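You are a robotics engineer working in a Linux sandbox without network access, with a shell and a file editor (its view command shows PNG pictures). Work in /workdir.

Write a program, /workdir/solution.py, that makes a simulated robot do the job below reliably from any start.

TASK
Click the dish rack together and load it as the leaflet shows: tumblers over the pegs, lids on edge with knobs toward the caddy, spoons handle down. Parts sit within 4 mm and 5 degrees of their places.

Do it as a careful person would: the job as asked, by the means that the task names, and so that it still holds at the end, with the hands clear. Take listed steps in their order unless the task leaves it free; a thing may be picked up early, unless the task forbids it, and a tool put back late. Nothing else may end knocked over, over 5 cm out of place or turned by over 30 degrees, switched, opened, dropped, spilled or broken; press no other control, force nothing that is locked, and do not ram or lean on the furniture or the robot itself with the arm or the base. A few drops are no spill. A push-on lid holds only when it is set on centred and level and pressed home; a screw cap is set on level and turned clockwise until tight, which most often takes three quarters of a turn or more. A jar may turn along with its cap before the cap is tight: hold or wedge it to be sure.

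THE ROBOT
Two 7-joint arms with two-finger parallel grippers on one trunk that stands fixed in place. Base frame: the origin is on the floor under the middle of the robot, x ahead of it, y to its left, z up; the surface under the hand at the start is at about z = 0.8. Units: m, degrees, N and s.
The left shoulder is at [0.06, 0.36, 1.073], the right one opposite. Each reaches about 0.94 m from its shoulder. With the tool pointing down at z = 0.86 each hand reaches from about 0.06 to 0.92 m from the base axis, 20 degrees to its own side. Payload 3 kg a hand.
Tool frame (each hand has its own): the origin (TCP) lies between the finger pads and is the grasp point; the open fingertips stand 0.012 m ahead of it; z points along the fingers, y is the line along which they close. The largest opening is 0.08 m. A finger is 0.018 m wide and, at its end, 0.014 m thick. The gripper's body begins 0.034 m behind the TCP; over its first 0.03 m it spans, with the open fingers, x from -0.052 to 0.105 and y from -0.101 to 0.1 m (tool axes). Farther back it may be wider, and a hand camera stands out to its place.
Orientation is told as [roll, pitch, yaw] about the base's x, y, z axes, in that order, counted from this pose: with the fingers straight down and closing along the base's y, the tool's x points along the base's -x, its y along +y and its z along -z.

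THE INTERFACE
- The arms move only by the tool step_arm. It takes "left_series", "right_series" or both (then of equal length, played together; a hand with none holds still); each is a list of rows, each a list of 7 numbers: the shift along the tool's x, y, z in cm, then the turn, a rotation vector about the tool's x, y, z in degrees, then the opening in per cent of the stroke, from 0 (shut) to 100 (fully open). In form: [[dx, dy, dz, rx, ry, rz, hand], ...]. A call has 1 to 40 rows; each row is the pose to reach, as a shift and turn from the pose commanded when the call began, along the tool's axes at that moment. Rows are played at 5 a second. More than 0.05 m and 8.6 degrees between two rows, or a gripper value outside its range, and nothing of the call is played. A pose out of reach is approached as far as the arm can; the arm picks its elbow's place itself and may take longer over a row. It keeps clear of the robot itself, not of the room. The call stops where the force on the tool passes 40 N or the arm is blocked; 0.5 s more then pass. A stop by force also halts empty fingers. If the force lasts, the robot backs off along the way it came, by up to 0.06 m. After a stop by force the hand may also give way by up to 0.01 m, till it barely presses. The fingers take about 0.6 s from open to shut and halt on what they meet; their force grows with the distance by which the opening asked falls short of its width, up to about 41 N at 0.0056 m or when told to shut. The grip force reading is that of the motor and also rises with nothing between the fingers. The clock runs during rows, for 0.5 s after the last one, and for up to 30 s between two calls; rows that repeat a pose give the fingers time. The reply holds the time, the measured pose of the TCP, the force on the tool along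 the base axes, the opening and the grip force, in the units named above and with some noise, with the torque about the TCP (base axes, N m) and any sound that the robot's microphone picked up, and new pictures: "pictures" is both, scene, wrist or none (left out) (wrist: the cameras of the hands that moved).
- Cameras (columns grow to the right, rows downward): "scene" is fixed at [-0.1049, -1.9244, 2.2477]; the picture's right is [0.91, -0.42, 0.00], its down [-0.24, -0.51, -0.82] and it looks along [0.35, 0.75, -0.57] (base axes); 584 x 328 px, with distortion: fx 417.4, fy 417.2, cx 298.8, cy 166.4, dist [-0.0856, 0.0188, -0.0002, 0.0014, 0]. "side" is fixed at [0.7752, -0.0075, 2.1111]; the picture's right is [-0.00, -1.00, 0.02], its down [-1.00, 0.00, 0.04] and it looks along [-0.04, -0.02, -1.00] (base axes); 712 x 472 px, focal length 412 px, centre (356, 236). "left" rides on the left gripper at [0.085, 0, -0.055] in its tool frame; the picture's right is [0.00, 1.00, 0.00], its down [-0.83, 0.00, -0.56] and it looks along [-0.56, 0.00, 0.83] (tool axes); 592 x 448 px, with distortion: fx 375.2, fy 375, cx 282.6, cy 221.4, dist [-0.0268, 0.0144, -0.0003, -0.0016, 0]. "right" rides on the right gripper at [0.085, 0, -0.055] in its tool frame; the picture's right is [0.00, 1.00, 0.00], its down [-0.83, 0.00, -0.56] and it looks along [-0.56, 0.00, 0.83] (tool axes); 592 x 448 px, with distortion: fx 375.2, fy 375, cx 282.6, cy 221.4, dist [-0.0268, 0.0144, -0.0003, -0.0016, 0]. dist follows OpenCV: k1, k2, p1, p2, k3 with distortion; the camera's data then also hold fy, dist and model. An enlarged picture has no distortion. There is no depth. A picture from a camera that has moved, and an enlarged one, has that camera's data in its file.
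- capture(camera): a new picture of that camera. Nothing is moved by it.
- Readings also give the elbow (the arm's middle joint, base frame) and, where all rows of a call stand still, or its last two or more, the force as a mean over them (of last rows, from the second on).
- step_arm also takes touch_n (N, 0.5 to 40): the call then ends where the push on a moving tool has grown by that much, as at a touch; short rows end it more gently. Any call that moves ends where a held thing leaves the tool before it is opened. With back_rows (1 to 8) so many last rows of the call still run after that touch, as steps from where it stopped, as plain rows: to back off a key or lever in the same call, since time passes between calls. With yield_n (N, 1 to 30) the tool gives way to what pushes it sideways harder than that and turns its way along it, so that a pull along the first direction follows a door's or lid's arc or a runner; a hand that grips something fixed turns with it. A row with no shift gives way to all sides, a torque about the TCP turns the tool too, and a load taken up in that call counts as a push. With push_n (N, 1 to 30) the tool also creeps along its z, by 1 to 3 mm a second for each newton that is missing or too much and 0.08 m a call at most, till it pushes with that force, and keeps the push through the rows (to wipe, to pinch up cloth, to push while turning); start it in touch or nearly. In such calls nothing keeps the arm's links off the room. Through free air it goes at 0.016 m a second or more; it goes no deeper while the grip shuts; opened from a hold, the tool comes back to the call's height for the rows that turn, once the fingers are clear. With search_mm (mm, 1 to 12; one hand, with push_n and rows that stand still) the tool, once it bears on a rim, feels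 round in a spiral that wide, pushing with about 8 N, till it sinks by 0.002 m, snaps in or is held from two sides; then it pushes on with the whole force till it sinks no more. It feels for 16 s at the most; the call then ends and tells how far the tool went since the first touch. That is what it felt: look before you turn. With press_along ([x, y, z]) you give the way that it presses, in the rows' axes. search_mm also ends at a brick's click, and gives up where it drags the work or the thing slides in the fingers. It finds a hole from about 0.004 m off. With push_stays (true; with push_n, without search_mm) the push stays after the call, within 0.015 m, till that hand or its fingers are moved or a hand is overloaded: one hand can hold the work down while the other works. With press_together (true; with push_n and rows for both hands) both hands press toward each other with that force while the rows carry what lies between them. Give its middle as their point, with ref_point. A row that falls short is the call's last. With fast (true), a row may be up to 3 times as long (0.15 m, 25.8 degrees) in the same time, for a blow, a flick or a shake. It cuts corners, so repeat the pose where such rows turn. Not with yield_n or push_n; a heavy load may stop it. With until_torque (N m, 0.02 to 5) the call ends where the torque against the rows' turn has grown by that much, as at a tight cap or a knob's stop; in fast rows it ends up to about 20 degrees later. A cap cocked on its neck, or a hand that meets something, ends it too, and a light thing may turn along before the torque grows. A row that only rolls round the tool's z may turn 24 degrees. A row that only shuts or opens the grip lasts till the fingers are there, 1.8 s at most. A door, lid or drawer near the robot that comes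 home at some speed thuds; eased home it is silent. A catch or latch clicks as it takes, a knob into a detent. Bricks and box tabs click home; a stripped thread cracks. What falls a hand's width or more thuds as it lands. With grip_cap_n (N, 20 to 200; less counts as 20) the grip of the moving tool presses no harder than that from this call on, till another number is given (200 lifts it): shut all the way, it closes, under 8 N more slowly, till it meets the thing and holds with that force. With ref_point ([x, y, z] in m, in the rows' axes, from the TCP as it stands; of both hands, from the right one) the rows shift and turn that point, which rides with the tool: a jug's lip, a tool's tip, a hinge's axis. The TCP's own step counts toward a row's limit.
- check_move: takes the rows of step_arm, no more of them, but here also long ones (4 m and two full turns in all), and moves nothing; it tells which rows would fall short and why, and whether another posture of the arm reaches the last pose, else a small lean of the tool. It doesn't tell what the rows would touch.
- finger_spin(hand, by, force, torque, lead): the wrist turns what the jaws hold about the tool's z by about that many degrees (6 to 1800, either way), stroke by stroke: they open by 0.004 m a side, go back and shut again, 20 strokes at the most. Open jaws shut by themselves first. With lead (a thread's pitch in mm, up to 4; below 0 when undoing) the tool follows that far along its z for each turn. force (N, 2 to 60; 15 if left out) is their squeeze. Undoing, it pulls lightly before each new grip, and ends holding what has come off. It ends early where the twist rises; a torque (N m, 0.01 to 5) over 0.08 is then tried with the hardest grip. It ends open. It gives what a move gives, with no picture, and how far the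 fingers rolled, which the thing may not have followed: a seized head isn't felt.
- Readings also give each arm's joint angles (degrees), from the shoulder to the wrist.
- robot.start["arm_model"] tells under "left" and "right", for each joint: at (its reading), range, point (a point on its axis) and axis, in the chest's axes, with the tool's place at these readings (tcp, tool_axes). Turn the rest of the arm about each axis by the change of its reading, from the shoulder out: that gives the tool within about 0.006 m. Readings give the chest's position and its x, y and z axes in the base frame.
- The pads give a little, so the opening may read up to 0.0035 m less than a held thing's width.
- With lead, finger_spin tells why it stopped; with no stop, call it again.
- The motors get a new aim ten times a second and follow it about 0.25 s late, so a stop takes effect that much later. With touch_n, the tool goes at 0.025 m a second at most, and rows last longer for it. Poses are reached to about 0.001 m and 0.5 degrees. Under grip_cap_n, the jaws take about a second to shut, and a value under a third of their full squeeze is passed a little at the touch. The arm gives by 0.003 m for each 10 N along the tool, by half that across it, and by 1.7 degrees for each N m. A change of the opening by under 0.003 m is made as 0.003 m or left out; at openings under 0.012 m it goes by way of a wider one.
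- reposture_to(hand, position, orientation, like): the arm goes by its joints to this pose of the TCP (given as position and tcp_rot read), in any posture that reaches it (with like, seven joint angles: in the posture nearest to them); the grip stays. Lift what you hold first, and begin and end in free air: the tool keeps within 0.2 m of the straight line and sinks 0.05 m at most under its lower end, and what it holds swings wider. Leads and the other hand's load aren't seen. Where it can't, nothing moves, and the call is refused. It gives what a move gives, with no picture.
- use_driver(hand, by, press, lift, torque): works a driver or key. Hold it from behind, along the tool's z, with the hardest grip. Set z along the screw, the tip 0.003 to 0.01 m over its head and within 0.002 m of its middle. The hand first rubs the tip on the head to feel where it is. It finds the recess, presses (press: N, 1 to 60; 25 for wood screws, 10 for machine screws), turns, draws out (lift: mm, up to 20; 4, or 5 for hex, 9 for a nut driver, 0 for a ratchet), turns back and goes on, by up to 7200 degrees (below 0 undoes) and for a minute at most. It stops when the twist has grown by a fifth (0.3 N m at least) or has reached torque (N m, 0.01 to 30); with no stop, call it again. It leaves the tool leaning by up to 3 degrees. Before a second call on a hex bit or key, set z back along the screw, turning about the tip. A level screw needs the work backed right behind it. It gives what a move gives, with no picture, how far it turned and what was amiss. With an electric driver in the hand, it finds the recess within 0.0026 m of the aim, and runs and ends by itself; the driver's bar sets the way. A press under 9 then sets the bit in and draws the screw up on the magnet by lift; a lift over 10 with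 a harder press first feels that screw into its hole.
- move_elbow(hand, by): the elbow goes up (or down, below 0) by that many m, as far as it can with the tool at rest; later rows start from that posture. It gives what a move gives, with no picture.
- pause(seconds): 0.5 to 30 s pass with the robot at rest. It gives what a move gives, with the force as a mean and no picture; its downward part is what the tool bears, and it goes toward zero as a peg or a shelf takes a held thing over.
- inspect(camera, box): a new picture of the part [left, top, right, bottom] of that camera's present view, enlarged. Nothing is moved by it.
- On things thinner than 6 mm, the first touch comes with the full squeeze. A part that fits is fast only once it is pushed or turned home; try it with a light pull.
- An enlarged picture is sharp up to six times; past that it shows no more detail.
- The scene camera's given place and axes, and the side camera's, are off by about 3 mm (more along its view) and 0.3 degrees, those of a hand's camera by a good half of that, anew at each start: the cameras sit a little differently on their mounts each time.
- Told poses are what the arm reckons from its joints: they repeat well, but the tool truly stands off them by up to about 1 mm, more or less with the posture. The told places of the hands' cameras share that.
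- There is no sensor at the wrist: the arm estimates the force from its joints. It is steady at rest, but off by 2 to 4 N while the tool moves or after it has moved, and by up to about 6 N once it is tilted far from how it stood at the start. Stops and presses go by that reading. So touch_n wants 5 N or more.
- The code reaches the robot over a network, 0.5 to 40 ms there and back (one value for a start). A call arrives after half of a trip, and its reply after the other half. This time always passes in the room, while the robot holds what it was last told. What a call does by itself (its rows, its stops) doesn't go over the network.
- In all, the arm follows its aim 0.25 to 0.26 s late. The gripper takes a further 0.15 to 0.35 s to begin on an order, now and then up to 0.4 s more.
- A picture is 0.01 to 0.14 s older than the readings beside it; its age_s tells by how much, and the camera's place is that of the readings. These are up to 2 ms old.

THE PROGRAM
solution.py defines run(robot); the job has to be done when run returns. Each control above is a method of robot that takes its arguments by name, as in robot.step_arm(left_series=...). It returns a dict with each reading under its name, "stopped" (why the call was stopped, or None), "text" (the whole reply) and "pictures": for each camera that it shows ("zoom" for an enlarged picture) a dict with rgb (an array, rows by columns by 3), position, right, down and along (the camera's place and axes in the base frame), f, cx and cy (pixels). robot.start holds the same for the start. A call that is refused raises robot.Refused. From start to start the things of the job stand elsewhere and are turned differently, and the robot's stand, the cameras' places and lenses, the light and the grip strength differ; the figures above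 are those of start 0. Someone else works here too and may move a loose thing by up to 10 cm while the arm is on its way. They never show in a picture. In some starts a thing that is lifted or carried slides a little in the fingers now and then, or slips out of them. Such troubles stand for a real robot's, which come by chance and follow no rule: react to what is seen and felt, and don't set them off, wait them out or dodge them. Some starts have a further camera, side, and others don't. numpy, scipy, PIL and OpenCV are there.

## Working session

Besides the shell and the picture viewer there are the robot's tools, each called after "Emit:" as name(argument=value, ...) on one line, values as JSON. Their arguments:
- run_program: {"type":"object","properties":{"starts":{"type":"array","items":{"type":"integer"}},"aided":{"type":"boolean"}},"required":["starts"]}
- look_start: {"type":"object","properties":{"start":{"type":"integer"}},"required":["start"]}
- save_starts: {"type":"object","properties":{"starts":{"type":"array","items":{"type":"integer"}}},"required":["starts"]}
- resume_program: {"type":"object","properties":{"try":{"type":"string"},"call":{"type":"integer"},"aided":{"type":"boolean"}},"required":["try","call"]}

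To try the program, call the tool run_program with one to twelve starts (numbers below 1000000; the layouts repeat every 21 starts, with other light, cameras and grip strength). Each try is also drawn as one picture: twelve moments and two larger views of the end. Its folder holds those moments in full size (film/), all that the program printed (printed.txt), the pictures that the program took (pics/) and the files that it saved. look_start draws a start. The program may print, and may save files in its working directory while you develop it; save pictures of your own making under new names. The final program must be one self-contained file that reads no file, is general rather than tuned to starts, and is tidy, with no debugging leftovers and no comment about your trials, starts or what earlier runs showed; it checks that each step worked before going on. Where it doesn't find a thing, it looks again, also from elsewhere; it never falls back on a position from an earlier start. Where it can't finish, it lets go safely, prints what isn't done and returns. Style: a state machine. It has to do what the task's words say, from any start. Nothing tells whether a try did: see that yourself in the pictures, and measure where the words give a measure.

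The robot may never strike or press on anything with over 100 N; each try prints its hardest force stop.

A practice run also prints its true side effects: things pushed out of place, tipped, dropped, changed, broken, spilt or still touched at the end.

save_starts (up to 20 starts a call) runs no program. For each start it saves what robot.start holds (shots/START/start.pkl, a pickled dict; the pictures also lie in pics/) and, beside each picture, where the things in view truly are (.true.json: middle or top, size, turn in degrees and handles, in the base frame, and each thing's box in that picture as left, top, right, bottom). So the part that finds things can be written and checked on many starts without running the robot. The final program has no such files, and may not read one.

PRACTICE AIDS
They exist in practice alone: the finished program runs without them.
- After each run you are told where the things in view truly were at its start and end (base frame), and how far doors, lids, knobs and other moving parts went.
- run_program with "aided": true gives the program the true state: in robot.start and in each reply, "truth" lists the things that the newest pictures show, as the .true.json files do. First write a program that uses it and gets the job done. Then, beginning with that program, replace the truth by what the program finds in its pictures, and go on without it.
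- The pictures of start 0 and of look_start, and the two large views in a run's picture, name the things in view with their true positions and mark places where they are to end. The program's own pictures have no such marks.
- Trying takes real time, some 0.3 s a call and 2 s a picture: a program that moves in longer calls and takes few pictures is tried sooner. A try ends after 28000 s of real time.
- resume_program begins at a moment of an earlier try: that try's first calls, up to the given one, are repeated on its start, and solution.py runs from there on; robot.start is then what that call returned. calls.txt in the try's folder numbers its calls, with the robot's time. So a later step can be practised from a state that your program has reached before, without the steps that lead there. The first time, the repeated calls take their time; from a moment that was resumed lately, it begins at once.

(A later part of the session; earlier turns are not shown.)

```bash
cd /workdir && wc -l src/*.py && cat src/00_head.py src/10_shapes.py src/15_parts.py
```

```text
   110 src/00_head.py
    72 src/10_shapes.py
   311 src/15_parts.py
   489 src/20_vision.py
    99 src/30_kin.py
   317 src/40_arm.py
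   588 src/50_job.py
  1986 total
"""Click the dish rack together and load it in the order of its leaflet.

A state machine (class Job) runs the steps. Things are found in the pictures of the two hand
cameras by matching outlines of known parts; grips and paths are chosen against a model of the arms
and of what stands on the table. Units: m, degrees, N. Poses are 4 x 4 matrices in the base frame.
"""
import functools
import itertools
import math
from dataclasses import dataclass, replace

import cv2
import numpy as np
from numpy.linalg import inv, norm
from scipy.linalg import eigvalsh
from scipy.ndimage import map_coordinates
from scipy.sparse.csgraph import dijkstra
from scipy.spatial import ConvexHull
from scipy.spatial.distance import cdist
from scipy.spatial.transform import Rotation

TABLE, TABLE_FRONT, TABLE_LEFT = 0.8, 0.42, 0.5
LEFT_WALL, BACK_WALL = 0.64, 1.17
FINGERTIP = 0.012


class Trouble(Exception):
    """A step can't go on as planned."""


# ---------------------------------------------------------------- geometry

def pose(x=0.0, y=0.0, z=0.0, rx=0.0, ry=0.0, rz=0.0):
    """A shift and turns about the fixed x, y and z axes, in that order."""
    T = np.eye(4)
    T[:3, :3] = Rotation.from_euler("xyz", [rx, ry, rz], degrees=True).as_matrix()
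    T[:3, 3] = x, y, z
    return T


def twist(step):
    """The pose of a six-vector, or of each of a stack: a shift and a rotation vector in radians."""
    T = np.tile(np.eye(4), (*step.shape[:-1], 1, 1))
    T[..., :3, :3] = Rotation.from_rotvec(step[..., 3:]).as_matrix()
    T[..., :3, 3] = step[..., :3]
    return T


def untwist(T):
    return np.r_[T[:3, 3], Rotation.from_matrix(T[:3, :3]).as_rotvec()]


def carry(T, points):
    """Points moved by a pose, or by each of a stack of poses."""
    shift = T[:3, 3] if T.ndim == 2 else T[..., None, :3, 3]
    return np.asarray(points, float) @ T[..., :3, :3].swapaxes(-1, -2) + shift


def shifted(T, offset):
    out = T.copy()
    out[..., :3, 3] += offset
    return out


def raised(T, height):
    return shifted(T, (0.0, 0.0, height))


def blend(A, B, share):
    return A @ twist(untwist(inv(A) @ B) * share)


def apart(A, B):
    """Distance and angle between two poses."""
    step = untwist(inv(A) @ B)
    return float(norm(step[:3])), math.degrees(norm(step[3:]))


def unit(v):
    v = np.asarray(v, float)
    return v / (norm(v, axis=-1, keepdims=True) + 1e-12)


def angle(a, b):
    return math.degrees(math.acos(np.clip(unit(a) @ unit(b), -1.0, 1.0)))


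def wrap(degrees, period=360.0):
    return (degrees + period / 2) % period - period / 2


def heading(T):
    return math.degrees(math.atan2(T[1, 0], T[0, 0]))


def roll_pitch_yaw(T):
    """A tool pose's orientation as the robot counts it."""
    R = T @ pose(ry=180)
    yaw = heading(R)
    R = pose(rz=-yaw) @ R
    return [math.degrees(math.atan2(-R[1, 2], R[1, 1])), math.degrees(math.atan2(-R[2, 0], R[0, 0])), yaw]


def lean(T):
    return angle(T[:3, 2], (0, 0, 1))


def tool(point, azimuth=0.0, tilt=0.0, flipped=False):
    """The TCP at a point, fingers down but swung by tilt toward the azimuth; the camera trails unless flipped."""
    return pose(*point, ry=-tilt, rz=azimuth) @ pose(ry=180, rz=180 if flipped else 0)


# ---------------------------------------------------------------- shapes: unions of convex pieces

def block(x, y, z, bevel=0.0):
    """Corners of a box from its ranges in mm; a single number stands for the range from minus to plus it."""
    spans = np.array([(-s, s) if np.isscalar(s) else s for s in (x, y, z)], float)
    cuts = [np.eye(3)[k] == 0 for k in range(3)] if bevel else [np.zeros(3)]
    return np.vstack([list(itertools.product(*(spans + np.outer(cut, (bevel, -bevel))))) for cut in cuts]) / 1000


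def lathe(profile, x=0.0, y=0.0, sides=32):
    """A convex turned piece from (radius, height) pairs in mm."""
    a = np.arange(sides) * 2 * math.pi / sides
    return np.vstack([np.c_[x + r * np.cos(a), y + r * np.sin(a), np.full(sides, z)] for r, z in profile]) / 1000


def hollow(profile, wall, sides=12):
    """A turned cup, open at the first of its (radius, height) pairs, as its bottom and the staves of its wall."""
    rings = lathe([(r - inset, z) for r, z in profile[:2] for inset in (0, wall)], sides=sides).reshape(4, sides, 3)
    return [lathe(profile[1:], sides=sides)] + [rings[:, [k - 1, k]].reshape(-1, 3) for k in range(sides)]


def slabs(profile, half):
    """An upright plate from (half width, height) pairs in mm, as a stack of convex slabs."""
    return [np.array([(s * w, t * half, z) for w, z in pair for s in (-1, 1) for t in (-1, 1)]) / 1000
            for pair in zip(profile, profile[1:]) if pair[1][1] > pair[0][1]]


def wire(path, radius):
    """A round wire along a path in mm, as a chain of rods."""
    path = np.array(path, float)
    a = np.arange(12)[:, None] * math.pi / 6
    along = unit(np.gradient(path, axis=0))
    u = unit(np.cross(along, (0, 1, 0)))
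    rings = [p + radius * (np.cos(a) * s + np.sin(a) * np.cross(t, s)) for p, t, s in zip(path, along, u)]
    return [np.vstack(pair) / 1000 for pair in zip(rings, rings[1:])]


class Solid:
    """A body to keep clear of; skin holds points all over its surface."""

    def __init__(self, pieces, grain=0.012):
        self.pieces = pieces
        hulls = [ConvexHull(piece) for piece in pieces]
        planes = [np.unique(hull.equations.round(4), axis=0) for hull in hulls]
        self.starts = np.cumsum([0] + [len(p) for p in planes[:-1]])
        self.planes = np.vstack(planes).T.astype(np.float32)
        self.corners = np.vstack(pieces)
        self.low, self.high = self.corners.min(0), self.corners.max(0)
        self.middle = (self.low + self.high) / 2
        shares = np.array([(a, b, 24 - a - b) for a in range(25) for b in range(25 - a)]) / 24
        skin = np.vstack([(shares @ hull.points[hull.simplices]).reshape(-1, 3) for hull in hulls])
        skin = skin[np.argsort(-norm(skin - self.middle, axis=1))]
        self.skin = skin[np.unique(np.floor(skin / grain), axis=0, return_index=True)[1]]

    def distance(self, points, within):
        """A lower bound of the points' distances, tight where it is less than within."""
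        out = np.maximum(self.low - points, points - self.high).max(-1)
        near = out < within
        sides = points[near].astype(np.float32) @ self.planes[:3] + self.planes[3]
        out[near] = np.maximum.reduceat(sides, self.starts, axis=1).min(1)
        return out

    def hides(self, eye, points):
        """Which points lie behind the body, seen from the eye."""
        here = eye.astype(np.float32) @ self.planes[:3] + self.planes[3]
        rise = points.astype(np.float32) @ self.planes[:3] + self.planes[3] - here + 1e-9
        crossing = -here / rise
        enter = np.maximum.reduceat(np.where(rise < 0, crossing, 0), self.starts, axis=1)
        leave = np.minimum.reduceat(np.where(rise > 0, crossing, 1), self.starts, axis=1)
        return (np.maximum(enter, 0) < np.minimum(leave, 0.995)).any(1)


# ---------------------------------------------------------------- the parts

@dataclass(frozen=True)
class Stuff:
    """A material: its ranges of the three tones, and the mix of red, green and blue that falls across its edge."""
    ranges: tuple
    edge: tuple = None

    def likeness(self, tones):
        low, high = np.array(self.ranges, np.float32).T
        return np.clip(0.5 + np.minimum(tones - low, high - tones) / (0.35, 0.14, 0.14), 0, 1).min(-1)


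PALE = Stuff(((-0.2, 9), (0.18, 0.75), (-9, 0.3)), (0, 0, 1))
BLACK = Stuff(((-9, -0.65), (0.1, 0.8), (-9, 0.3)), (-0.33, -0.33, -0.33))
STEEL = Stuff(((-0.55, 9), (0.15, 0.75), (-9, 0.3)))
RED = Stuff(((-9, 9), (-9, 0), (0.55, 9)), (1, -1, 0))
BLUE = Stuff(((-9, 9), (0.75, 9), (-9, 0)), (-1, 0, 1))
MIRROR = Stuff(())


@dataclass
class Grip:
    """A tool pose in the thing's frame, the width it closes on, the opening to come with, and a handicap.

    An edge that lies too low to be taken squarely is taken by one of the grip's scoops: the jaws shut on it aslant,
    and as the hand goes on by the scoop's heave, the thing swings up about its far side into the square grip.
    """
    T: np.ndarray
    width: float
    opening: float
    cost: float = 0.0
    scoops: list = ()
    heave: tuple = (0.0, 0.0, 0.0)


@dataclass(eq=False)
class Rest:
    """A way to lie on the table: the pose over a point of it, the turns to look for, and other marks if it has."""
    T: np.ndarray
    yaws: tuple
    marks: list = ()


@dataclass(eq=False)
class Kind:
    """A type of thing.

    Marks are its visible pieces by stuff, and the screen is what of itself may hide them. It is first looked for in
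    its rests and, once dropped, by how it looks in its fall. Its grips bring it to its seat; spare grips only serve to
    pass it to the other hand. If steady, it may be stood on the table. Turned about its z by any of twins it is the same. Proof is the share of its
    contour that the pictures must bear out. It sinks into its seat by depth; the empty hand waits hover away from it.
    """
    name: str
    solid: Solid
    marks: list = ()
    rests: list = ()
    grips: list = ()
    twins: tuple = (0, 180)
    proof: float = 0.5
    depth: float = 0.0
    hover: float = 0.1
    screen: Solid = None
    fall: Rest = None
    spares: list = ()
    steady: bool = True

    @property
    def lift(self):
        return max(self.depth + 0.035, 0.05)

    def distinct(self, poses):
        """The poses but those in which it lies much as in an earlier one."""
        kept, corners = [], self.solid.skin[::5]
        for T in poses:
            if not kept or norm(carry(self.alike(kept), corners) - carry(T, corners), axis=2).max(1).min() > 0.02:
                kept.append(T)
        return kept

    def alike(self, places):
        """The poses, for each of these, in which it fills the same room."""
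        return (np.array(places)[:, None] @ np.array([pose(rz=turn) for turn in self.twins])).reshape(-1, 4, 4)


@dataclass(eq=False)
class Thing:
    kind: Kind
    T: np.ndarray

    @property
    def middle(self):
        return carry(self.T, self.kind.solid.middle)

    @property
    def foot(self):
        return np.r_[self.middle[:2], carry(self.T, self.kind.solid.corners)[:, 2].min()]

    @property
    def fallen(self):
        """Whether it lies otherwise than in one of its rests on the table."""
        upright = any(angle(self.T[2, :3], rest.T[2, :3]) < 8 for rest in self.kind.rests)
        return not upright or self.foot[2] > TABLE + 0.011

    @property
    def screens(self):
        return [Thing(Kind("screen", self.kind.screen), self.T)] if self.kind.screen else []

    def hides(self, eye, points):
        T = inv(self.T)
        return self.kind.solid.hides(carry(T, eye), carry(T, points))

    def doubles(self, other):
        """Whether it would stand inside the other, or fill much the same room as another of its kind."""
        solid, T = other.kind.solid, inv(other.T) @ self.T
        if other.kind is not self.kind:
            return solid.distance(carry(T, [self.kind.solid.middle]), 0.01)[0] < -0.004
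        boxed = np.abs(carry(T, solid.skin) - solid.middle) < (solid.high - solid.low) / 2 + 0.004
        return boxed.all(1).mean() > 0.2


def pinches(point, azimuth, tilts, width, opening, cost=0.0, rise=0.0):
    """Grips at a point in mm that close across the azimuth and lean along it, with the camera on either side."""
    return [Grip(raised(tool(np.array(point) / 1000, azimuth, tilt, flipped), rise * abs(math.sin(math.radians(tilt)))),
                 width / 1000, opening / 1000, cost + (tilt / 50) ** 2) for tilt in tilts for flipped in (False, True)]


def edge_grips(pieces, edges, across, thickness, bite, skews=(-65, -55, -42, -25, 25, 42, 55, 65)):
    """Grips over a thin edge, for pairs of a point on it and the way in; the fingers reach past it by bite (mm)."""
    grips, width = [], thickness / 1000
    for (point, inward), side in itertools.product(edges, (-1, 1)):
        T = pose(*np.divide(point, 1000))
        T[:3, 2], T[:3, 0] = unit(inward), unit(np.cross(across, inward)) * side
        T[:3, 1] = np.cross(T[:3, 2], T[:3, 0])
        square, corners = T @ pose(z=bite / 1000 - FINGERTIP), carry(inv(T), np.vstack(pieces))
        grips.append(Grip(square, width, width + 0.016, 2, []))
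        for skew in skews:
            low, turn = np.sign(skew) * side, pose(rx=-skew * side)
            gape = bite / 1000 * math.tan(math.radians(abs(skew))) + width / math.cos(math.radians(skew))
            catch = T @ pose(y=low * width / 2) @ turn @ pose(0, -low * gape / 2, bite / 1000 - FINGERTIP)
            pivot = T @ pose(*corners[np.argmax(low * corners @ turn[1, :3])])
            swung = pivot @ turn @ inv(pivot) @ square
            if gape < 0.071:
                grips[-1].scoops.append(Grip(catch, gape, gape + 0.009, 2 + (skew / 30) ** 2, (), (swung - catch)[:3, 3]))
    return grips


def tray(x, y, floor, top, side, end):
    """A floor and four walls, of which side and end are the thicknesses."""
    walls = [(sorted((s * x, s * (x - side))), y) for s in (-1, 1)] + [(x, sorted((s * y, s * (y - end)))) for s in (-1, 1)]
    return [block(x, y, floor)] + [block(*wall, (floor[0], top), min(side, end) / 4) for wall in walls]


def rounded(x, y, radius, profile):
    """A box with rounded corners from (inset, height) pairs in mm."""
    return np.vstack([lathe([(radius - inset, z) for inset, z in profile], sx * (x - radius), sy * (y - radius), 16)
                      for sx in (-1, 1) for sy in (-1, 1)])


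def lid(name, radius):
    def shape(sides):
        dome = [(radius - 2, 0), (radius, 2), (radius, 3.8), (0.85 * radius, 6), (0.7 * radius, 8),
                (0.4 * radius, 11.6), (10, 13.5)]
        return [lathe(profile, sides=sides) for profile in (dome, [(10.7, 13.5), (8.6, 17.4)], [(8.6, 17.4), (8.6, 22)],
                                                            [(8.6, 21), (13.1, 24.7), (13.1, 36.2), (10, 38)])]

    grips = [Grip(tool((-0.004, 0, 0.029), 0, tilt), 0.026, 0.046, ((tilt - 34) / 10) ** 2) for tilt in (26, 30, 33, 35)]
    return Kind(name, Solid(shape(16)), [(shape(48), STEEL), (shape(32)[1:], BLACK)], [Rest(pose(), (0,))], grips, ROUND,
                proof=0.65, depth=0.036, screen=Solid([lathe([(radius - 4, 1), (radius - 4, 2.5)])], 1),
                fall=Rest(pose(), (), [(shape(48), STEEL), (shape(32)[1:], Stuff((), BLACK.edge))]),
                spares=edge_grips(shape(16), [((radius, 0, 2.5), (-1, 0, 0.06))], (0.06, 0, 1), 5, 14))


ROUND = tuple(range(0, 360, 15))
HALF_TURN, FULL_TURN = tuple(range(0, 180, 3)), tuple(range(0, 360, 4))
PEGS = [(x, y) for x in (48, -48) for y in (100, 0, -100)]
PEG = [(19.2, 14), (12.3, 53.6), (8.3, 58.8)]
PANEL_EDGE = [(80, -18), (80, 0), (100, 0), (100, 12), (96, 18), (88, 31), (85, 39), (84, 46), (84, 64), (85, 71),
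              (88, 79), (96, 92), (100, 98), (100, 110), (60, 110), (60, 121), (57, 124)]
PANEL_HOLDS = [((x, 0, z), (dx, 0, dz)) for x, z, dx, dz in (
    (45, 124, 0, -1), (45, 124, -1, -2), (45, 124, 1, -2), (0, -18, 0, 1), (60, -18, 0, 1),
    (60, -18, -1, 2), (60, -18, 1, 2), (84, 55, -1, 0), (85, 60, -2, -1), (85, 50, -2, 1), (96, 108, -1, -1),
    (98, 102, -2, -1), (88, 110, -1, -3), (96, 2, -1, 1), (98, 8, -2, 1))]
CADDY_HOLDS = [((x, 0, z), (dx, 0, dz)) for x, z, dx, dz in (
    (0, 0, 0, 1), (60, 0, 0, 1), (60, 85, 0, -1), (102.5, 42, -1, 0), (96, 78, -1, -1), (96, 7, -1, 1))]
LID_SLOTS = (146, 76, 6, -64)
HOOP = [(24, 19), (27.5, 60.5), (29.5, 64.4), (33.3, 67.1), (43.5, 67.1), (47.4, 64.2), (48.9, 60.6), (54.1, 19)]
HOOPS = [rod for y in LID_SLOTS for side in (-1, 1) for foot, flare in ((8.2, 0), (-6, -7.5))
         for rod in wire([(side * x, y + foot + flare * (z - 19) / 48, z) for x, z in HOOP], 2.4)]
CUP, CUP_FOOT = [(28.8, 0), (22, 78), (20, 80)], [(22.2, 76.5), (22.1, 77.7), (19.5, 80)]
CRATE = block(102.5, 18.5, (0, 85))
BOWL = carry(pose(0, 0.002, 0.1355, rx=90), lathe([(22.5, -0.5), (22.5, 1), (12, 5)]) * (15.5 / 22.5, 1, 1))
WEDGE = np.array([(x, y, z) for x, z in ((-8, 0), (117, 310), (217, 0)) for y in (-500, 8)]) / 1000
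SWINGS = (-30, -15, 0, 15, 30)

BASE = Kind("base", Solid(tray(110, 180, (0, 14), 30, 5, 21) + [lathe(PEG, x, y, 8) for x, y in PEGS], 0.025),
            [([lathe(PEG, x, y, 16) for x, y in PEGS], PALE),
             ([rounded(110, 180, 12, [(2, 7.5), (0, 9.5), (0, 28.3), (2, 30.3)])], BLACK)],
            [Rest(pose(), HALF_TURN)], pinches((107.5, 0, 28), 90, SWINGS, 5, 24, rise=0.009), proof=0.65)
PANEL = Kind("panel", Solid(slabs(PANEL_EDGE, 5), 0.02), [(slabs(PANEL_EDGE, 4.5), PALE)],
             [Rest(pose(z=0.024), HALF_TURN)], pinches((0, 0, 114), 0, SWINGS, 10, 34)
             + edge_grips(slabs(PANEL_EDGE, 5), [((0, 0, 124), (0, 0, -1))], (0, 1, 0), 10, 16),
             depth=0.018, fall=Rest(pose(0, 0.053, 0.005, rx=90), ()),
             spares=edge_grips(slabs(PANEL_EDGE, 5), PANEL_HOLDS, (0, 1, 0), 10, 16), steady=False)
HOLDER = Kind("panel holder", Solid([block(90, 55, (0, 21))]))
BASKET = Kind("basket", Solid(tray(110, 180, (0, 19), 75, 7, 6) + [block(105, (-135, -131), (19, 69))]
                              + [block(sorted((s * 22, s * 56)), (y - 16, y + 11), (19, 70))
                                 for s in (-1, 1) for y in LID_SLOTS], 0.025),
              [(HOOPS, PALE), ([rounded(109.7, 179.7, 10, [(2, z), (0, z + 2), (0, z + 6), (2, z + 8)]) for z in (14, 67)]
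                               + [rounded(108, 178, 10, [(0, 16), (0, 70)]), block(67, (162, 177), (0, 14)),
                                  block(67, (-177, -162), (0, 14))], BLACK)],
              [Rest(pose(), HALF_TURN), Rest(pose(rz=180), HALF_TURN)],
              [grip for x in (-107, 107) for y in (0, -35, 35)
               for grip in pinches((x, y, 60), 90, SWINGS, 5, 30, cost=abs(y) / 10, rise=0.008)]
              + pinches((0, 177, 60), 0, SWINGS, 5, 30, cost=2, rise=0.008), (0,),
              proof=0.72, depth=0.016, screen=Solid(tray(103, 173, (0, 1), 72, 1, 1)[1:], 1))
TUMBLER = Kind("tumbler", Solid(hollow(CUP, 2.5)), [([lathe(CUP)], MIRROR), ([lathe(CUP_FOOT)], STEEL)],
               [Rest(pose(), (0,))],
               pinches((0, 0, 67), 0, (0, 12, 24, 36), 46, 74) + pinches((0, 0, 64), 0, (50, 64), 47, 74, cost=2),
               ROUND, depth=0.045, screen=Solid([lathe([(27, 1), (20.5, 76)], sides=12)], 1),
               fall=Rest(pose(-0.04, 0, 0.0287, ry=95), (), [([lathe(CUP)], STEEL), ([lathe(CUP_FOOT)], MIRROR)]),
               spares=[replace(grip, cost=2) for z, tilts in ((28, (65, 90, 115)), (14, (140, 160, 180)))
                       for grip in pinches((0, 0, z), 0, tilts, 57.6 - 0.175 * z, 74)]
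               + edge_grips([lathe(CUP)], [((27.5, 0, 0), (-0.087, 0, 1))], (1, 0, 0.087), 2.5, 16))
LARGE_LID, SMALL_LID = lid("large lid", 75), lid("small lid", 60)
CADDY = Kind("caddy", Solid([block(102.5, sorted((s * 13, s * 18.5)), (0, 85)) for s in (-1, 1)]
                            + [block((max(x - 7, -102.5), min(x + 7, 102.5)), 13, (0, 85))
                               for x in range(-100, 101, 40)], 0.015),
             [([CRATE], PALE)], [Rest(pose(), HALF_TURN)],
             pinches((20, 0, 82), 90, (-12, 0, 12), 14, 22) + pinches((60, 0, 82), 90, (-12, 0, 12), 14, 22, cost=0.3)
             + pinches((0, 0, 74), 0, SWINGS, 37, 62) + pinches((-60, 0, 76), 0, (30, 45), 37, 56, cost=3),
             proof=0.8, depth=0.056, screen=Solid([block(101, 17, (2, 83))], 1),
             fall=Rest(pose(0, 0.042, 0.0185, rx=90), (),
                       [([CRATE], PALE), ([block((x - 15, x + 15), 15, (84, 85)) for x in range(-80, 81, 40)], MIRROR)]),
             spares=edge_grips([CRATE], [((x, 15.75, 85), (0, 0, -1)) for x in range(-80, 81, 40)], (0, 1, 0), 5.5, 13)
             + edge_grips([CRATE], CADDY_HOLDS, (0, 1, 0), 37, 18))
SPOON = Kind("spoon", Solid([block(6.5, 5, (0, 92)), block(3, 2, (92, 113)), block(15.5, 4, (113, 158), 3)], 0.01),
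             [([block(6.4, 4.7, (0, 92), 1.9)], RED), ([BOWL], STEEL)], [Rest(pose(0, 0.079, 0.005, rx=90), FULL_TURN)],
             [Grip(pose(0, y, z, rx=90 - tilt) @ pose(rz=turn), 0.012, 0.03, (0.088 - z) * 20) for turn in (-90, 90)
              for y, z, tilt in ((0.009, 0.088, 0), (0.009, 0.05, 0), (0.012, 0.05, 30), (0.012, 0.025, 30), (0.012, 0.07, -30))],
             (0,), depth=0.08, hover=0.055)
MAT = Kind("mat", Solid([block(260, 190, (0, 4))], 0.05))
STAND = Kind("leaflet on its stand", Solid([WEDGE], 0.05), [([WEDGE], STEEL)])
UNSEEN = Kind("unseen things", Solid([block((380, 1200), (-900, 640), (0, 160)),
                                      block((950, 1200), (-900, -100), (0, 320))], 0.3))


@dataclass(eq=False)
class Seat:
    """A place in the leaflet: a pose on the thing in another seat.

    Counted from it, entries are the poses that the hand may aim for and leans those that a thing may settle in.
    Play is how far off it may end.
    """
    name: str
    kind: Kind
    carrier: "Seat" = None
    offset: np.ndarray = None
    entries: list = ()
    play: tuple = (0.0035, 4.0)
    leans: tuple = (pose(),)
    thing: Thing = None
    attempts: int = 0

    @property
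    def T(self):
        return self.carrier.thing.T @ self.offset

    def miss(self, thing):
        """How far the thing's middle is from its place, and by how much it is turned."""
        turn = angle(thing.T[:3, 2], self.T[:3, 2]) if self.kind.twins is ROUND else apart(thing.T, self.T)[1]
        return norm(thing.middle - carry(self.T, self.kind.solid.middle)), turn

    def handicap(self, T):
        """A thing that may go in under any turn is best set as the leaflet draws it."""
        return apart(T, self.T)[1] / 8 if len(self.entries) > 1 else 0.0

    def takes(self, thing):
        return (np.array(self.miss(thing)) < self.play).all()


def lid_seat(number, basket):
    """A lid stands on two rails. It is set down with its foot well forward, so that it settles nearly upright."""
    kind, height = (LARGE_LID, 0.0985) if number < 3 else (SMALL_LID, 0.0813)
    foot = height - 0.031
    entry = pose(0, -foot - 0.001, 0.0013, rx=-1.5) @ pose(y=foot)
    leans = [pose(0, -foot, ahead, rx=turn) @ pose(y=foot) for ahead, turn in ((0, 3), (-0.005, 10), (0.001, -7))]
    return Seat(f"lid {number}", kind, basket, pose(0, LID_SLOTS[number - 1] / 1000, height, rx=90), [entry],
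                (0.014, 14.0), leans)


def spoon_seat(number, caddy):
    leans = [pose(rx=rx, ry=ry) for rx, ry in ((0, 0), (6, 0), (-6, 0), (0, 5), (0, -5), (7, 6), (7, -6), (-7, 6), (-7, -6))]
    entries = [pose(z=z, rz=turn) for z, turn in ((0.006, 0), (0.006, -10), (0.006, -20), (0.018, -21), (0.018, -34))]
    return Seat(f"spoon {number}", SPOON, caddy, pose(0.12 - 0.04 * number, 0, 0.005, rz=180), entries, (0.018, 45.0),
                leans)


def leaflet():
    """The seats in the order in which they are filled. The caddy's bay is at the basket's -y end."""
    home = [pose(z=-0.003)]
    base = Seat("base", BASE)
    basket = Seat("basket", BASKET, base, pose(z=0.142), home)
    caddy = Seat("caddy", CADDY, basket, pose(0, -0.155, 0.019), home)
    return [base,
            *(Seat(f"end panel {n}", PANEL, base, pose(0, y, 0.032), home) for n, y in enumerate((0.1695, -0.1695), 1)),
            *(Seat(f"tumbler {n}", TUMBLER, base, pose(x / 1000, y / 1000, 0.014), home)
              for n, (x, y) in enumerate(PEGS, 1)),
            basket, *(lid_seat(n, basket) for n in range(1, 5)),
            caddy, *(spoon_seat(n, caddy) for n in range(1, 6))]
```

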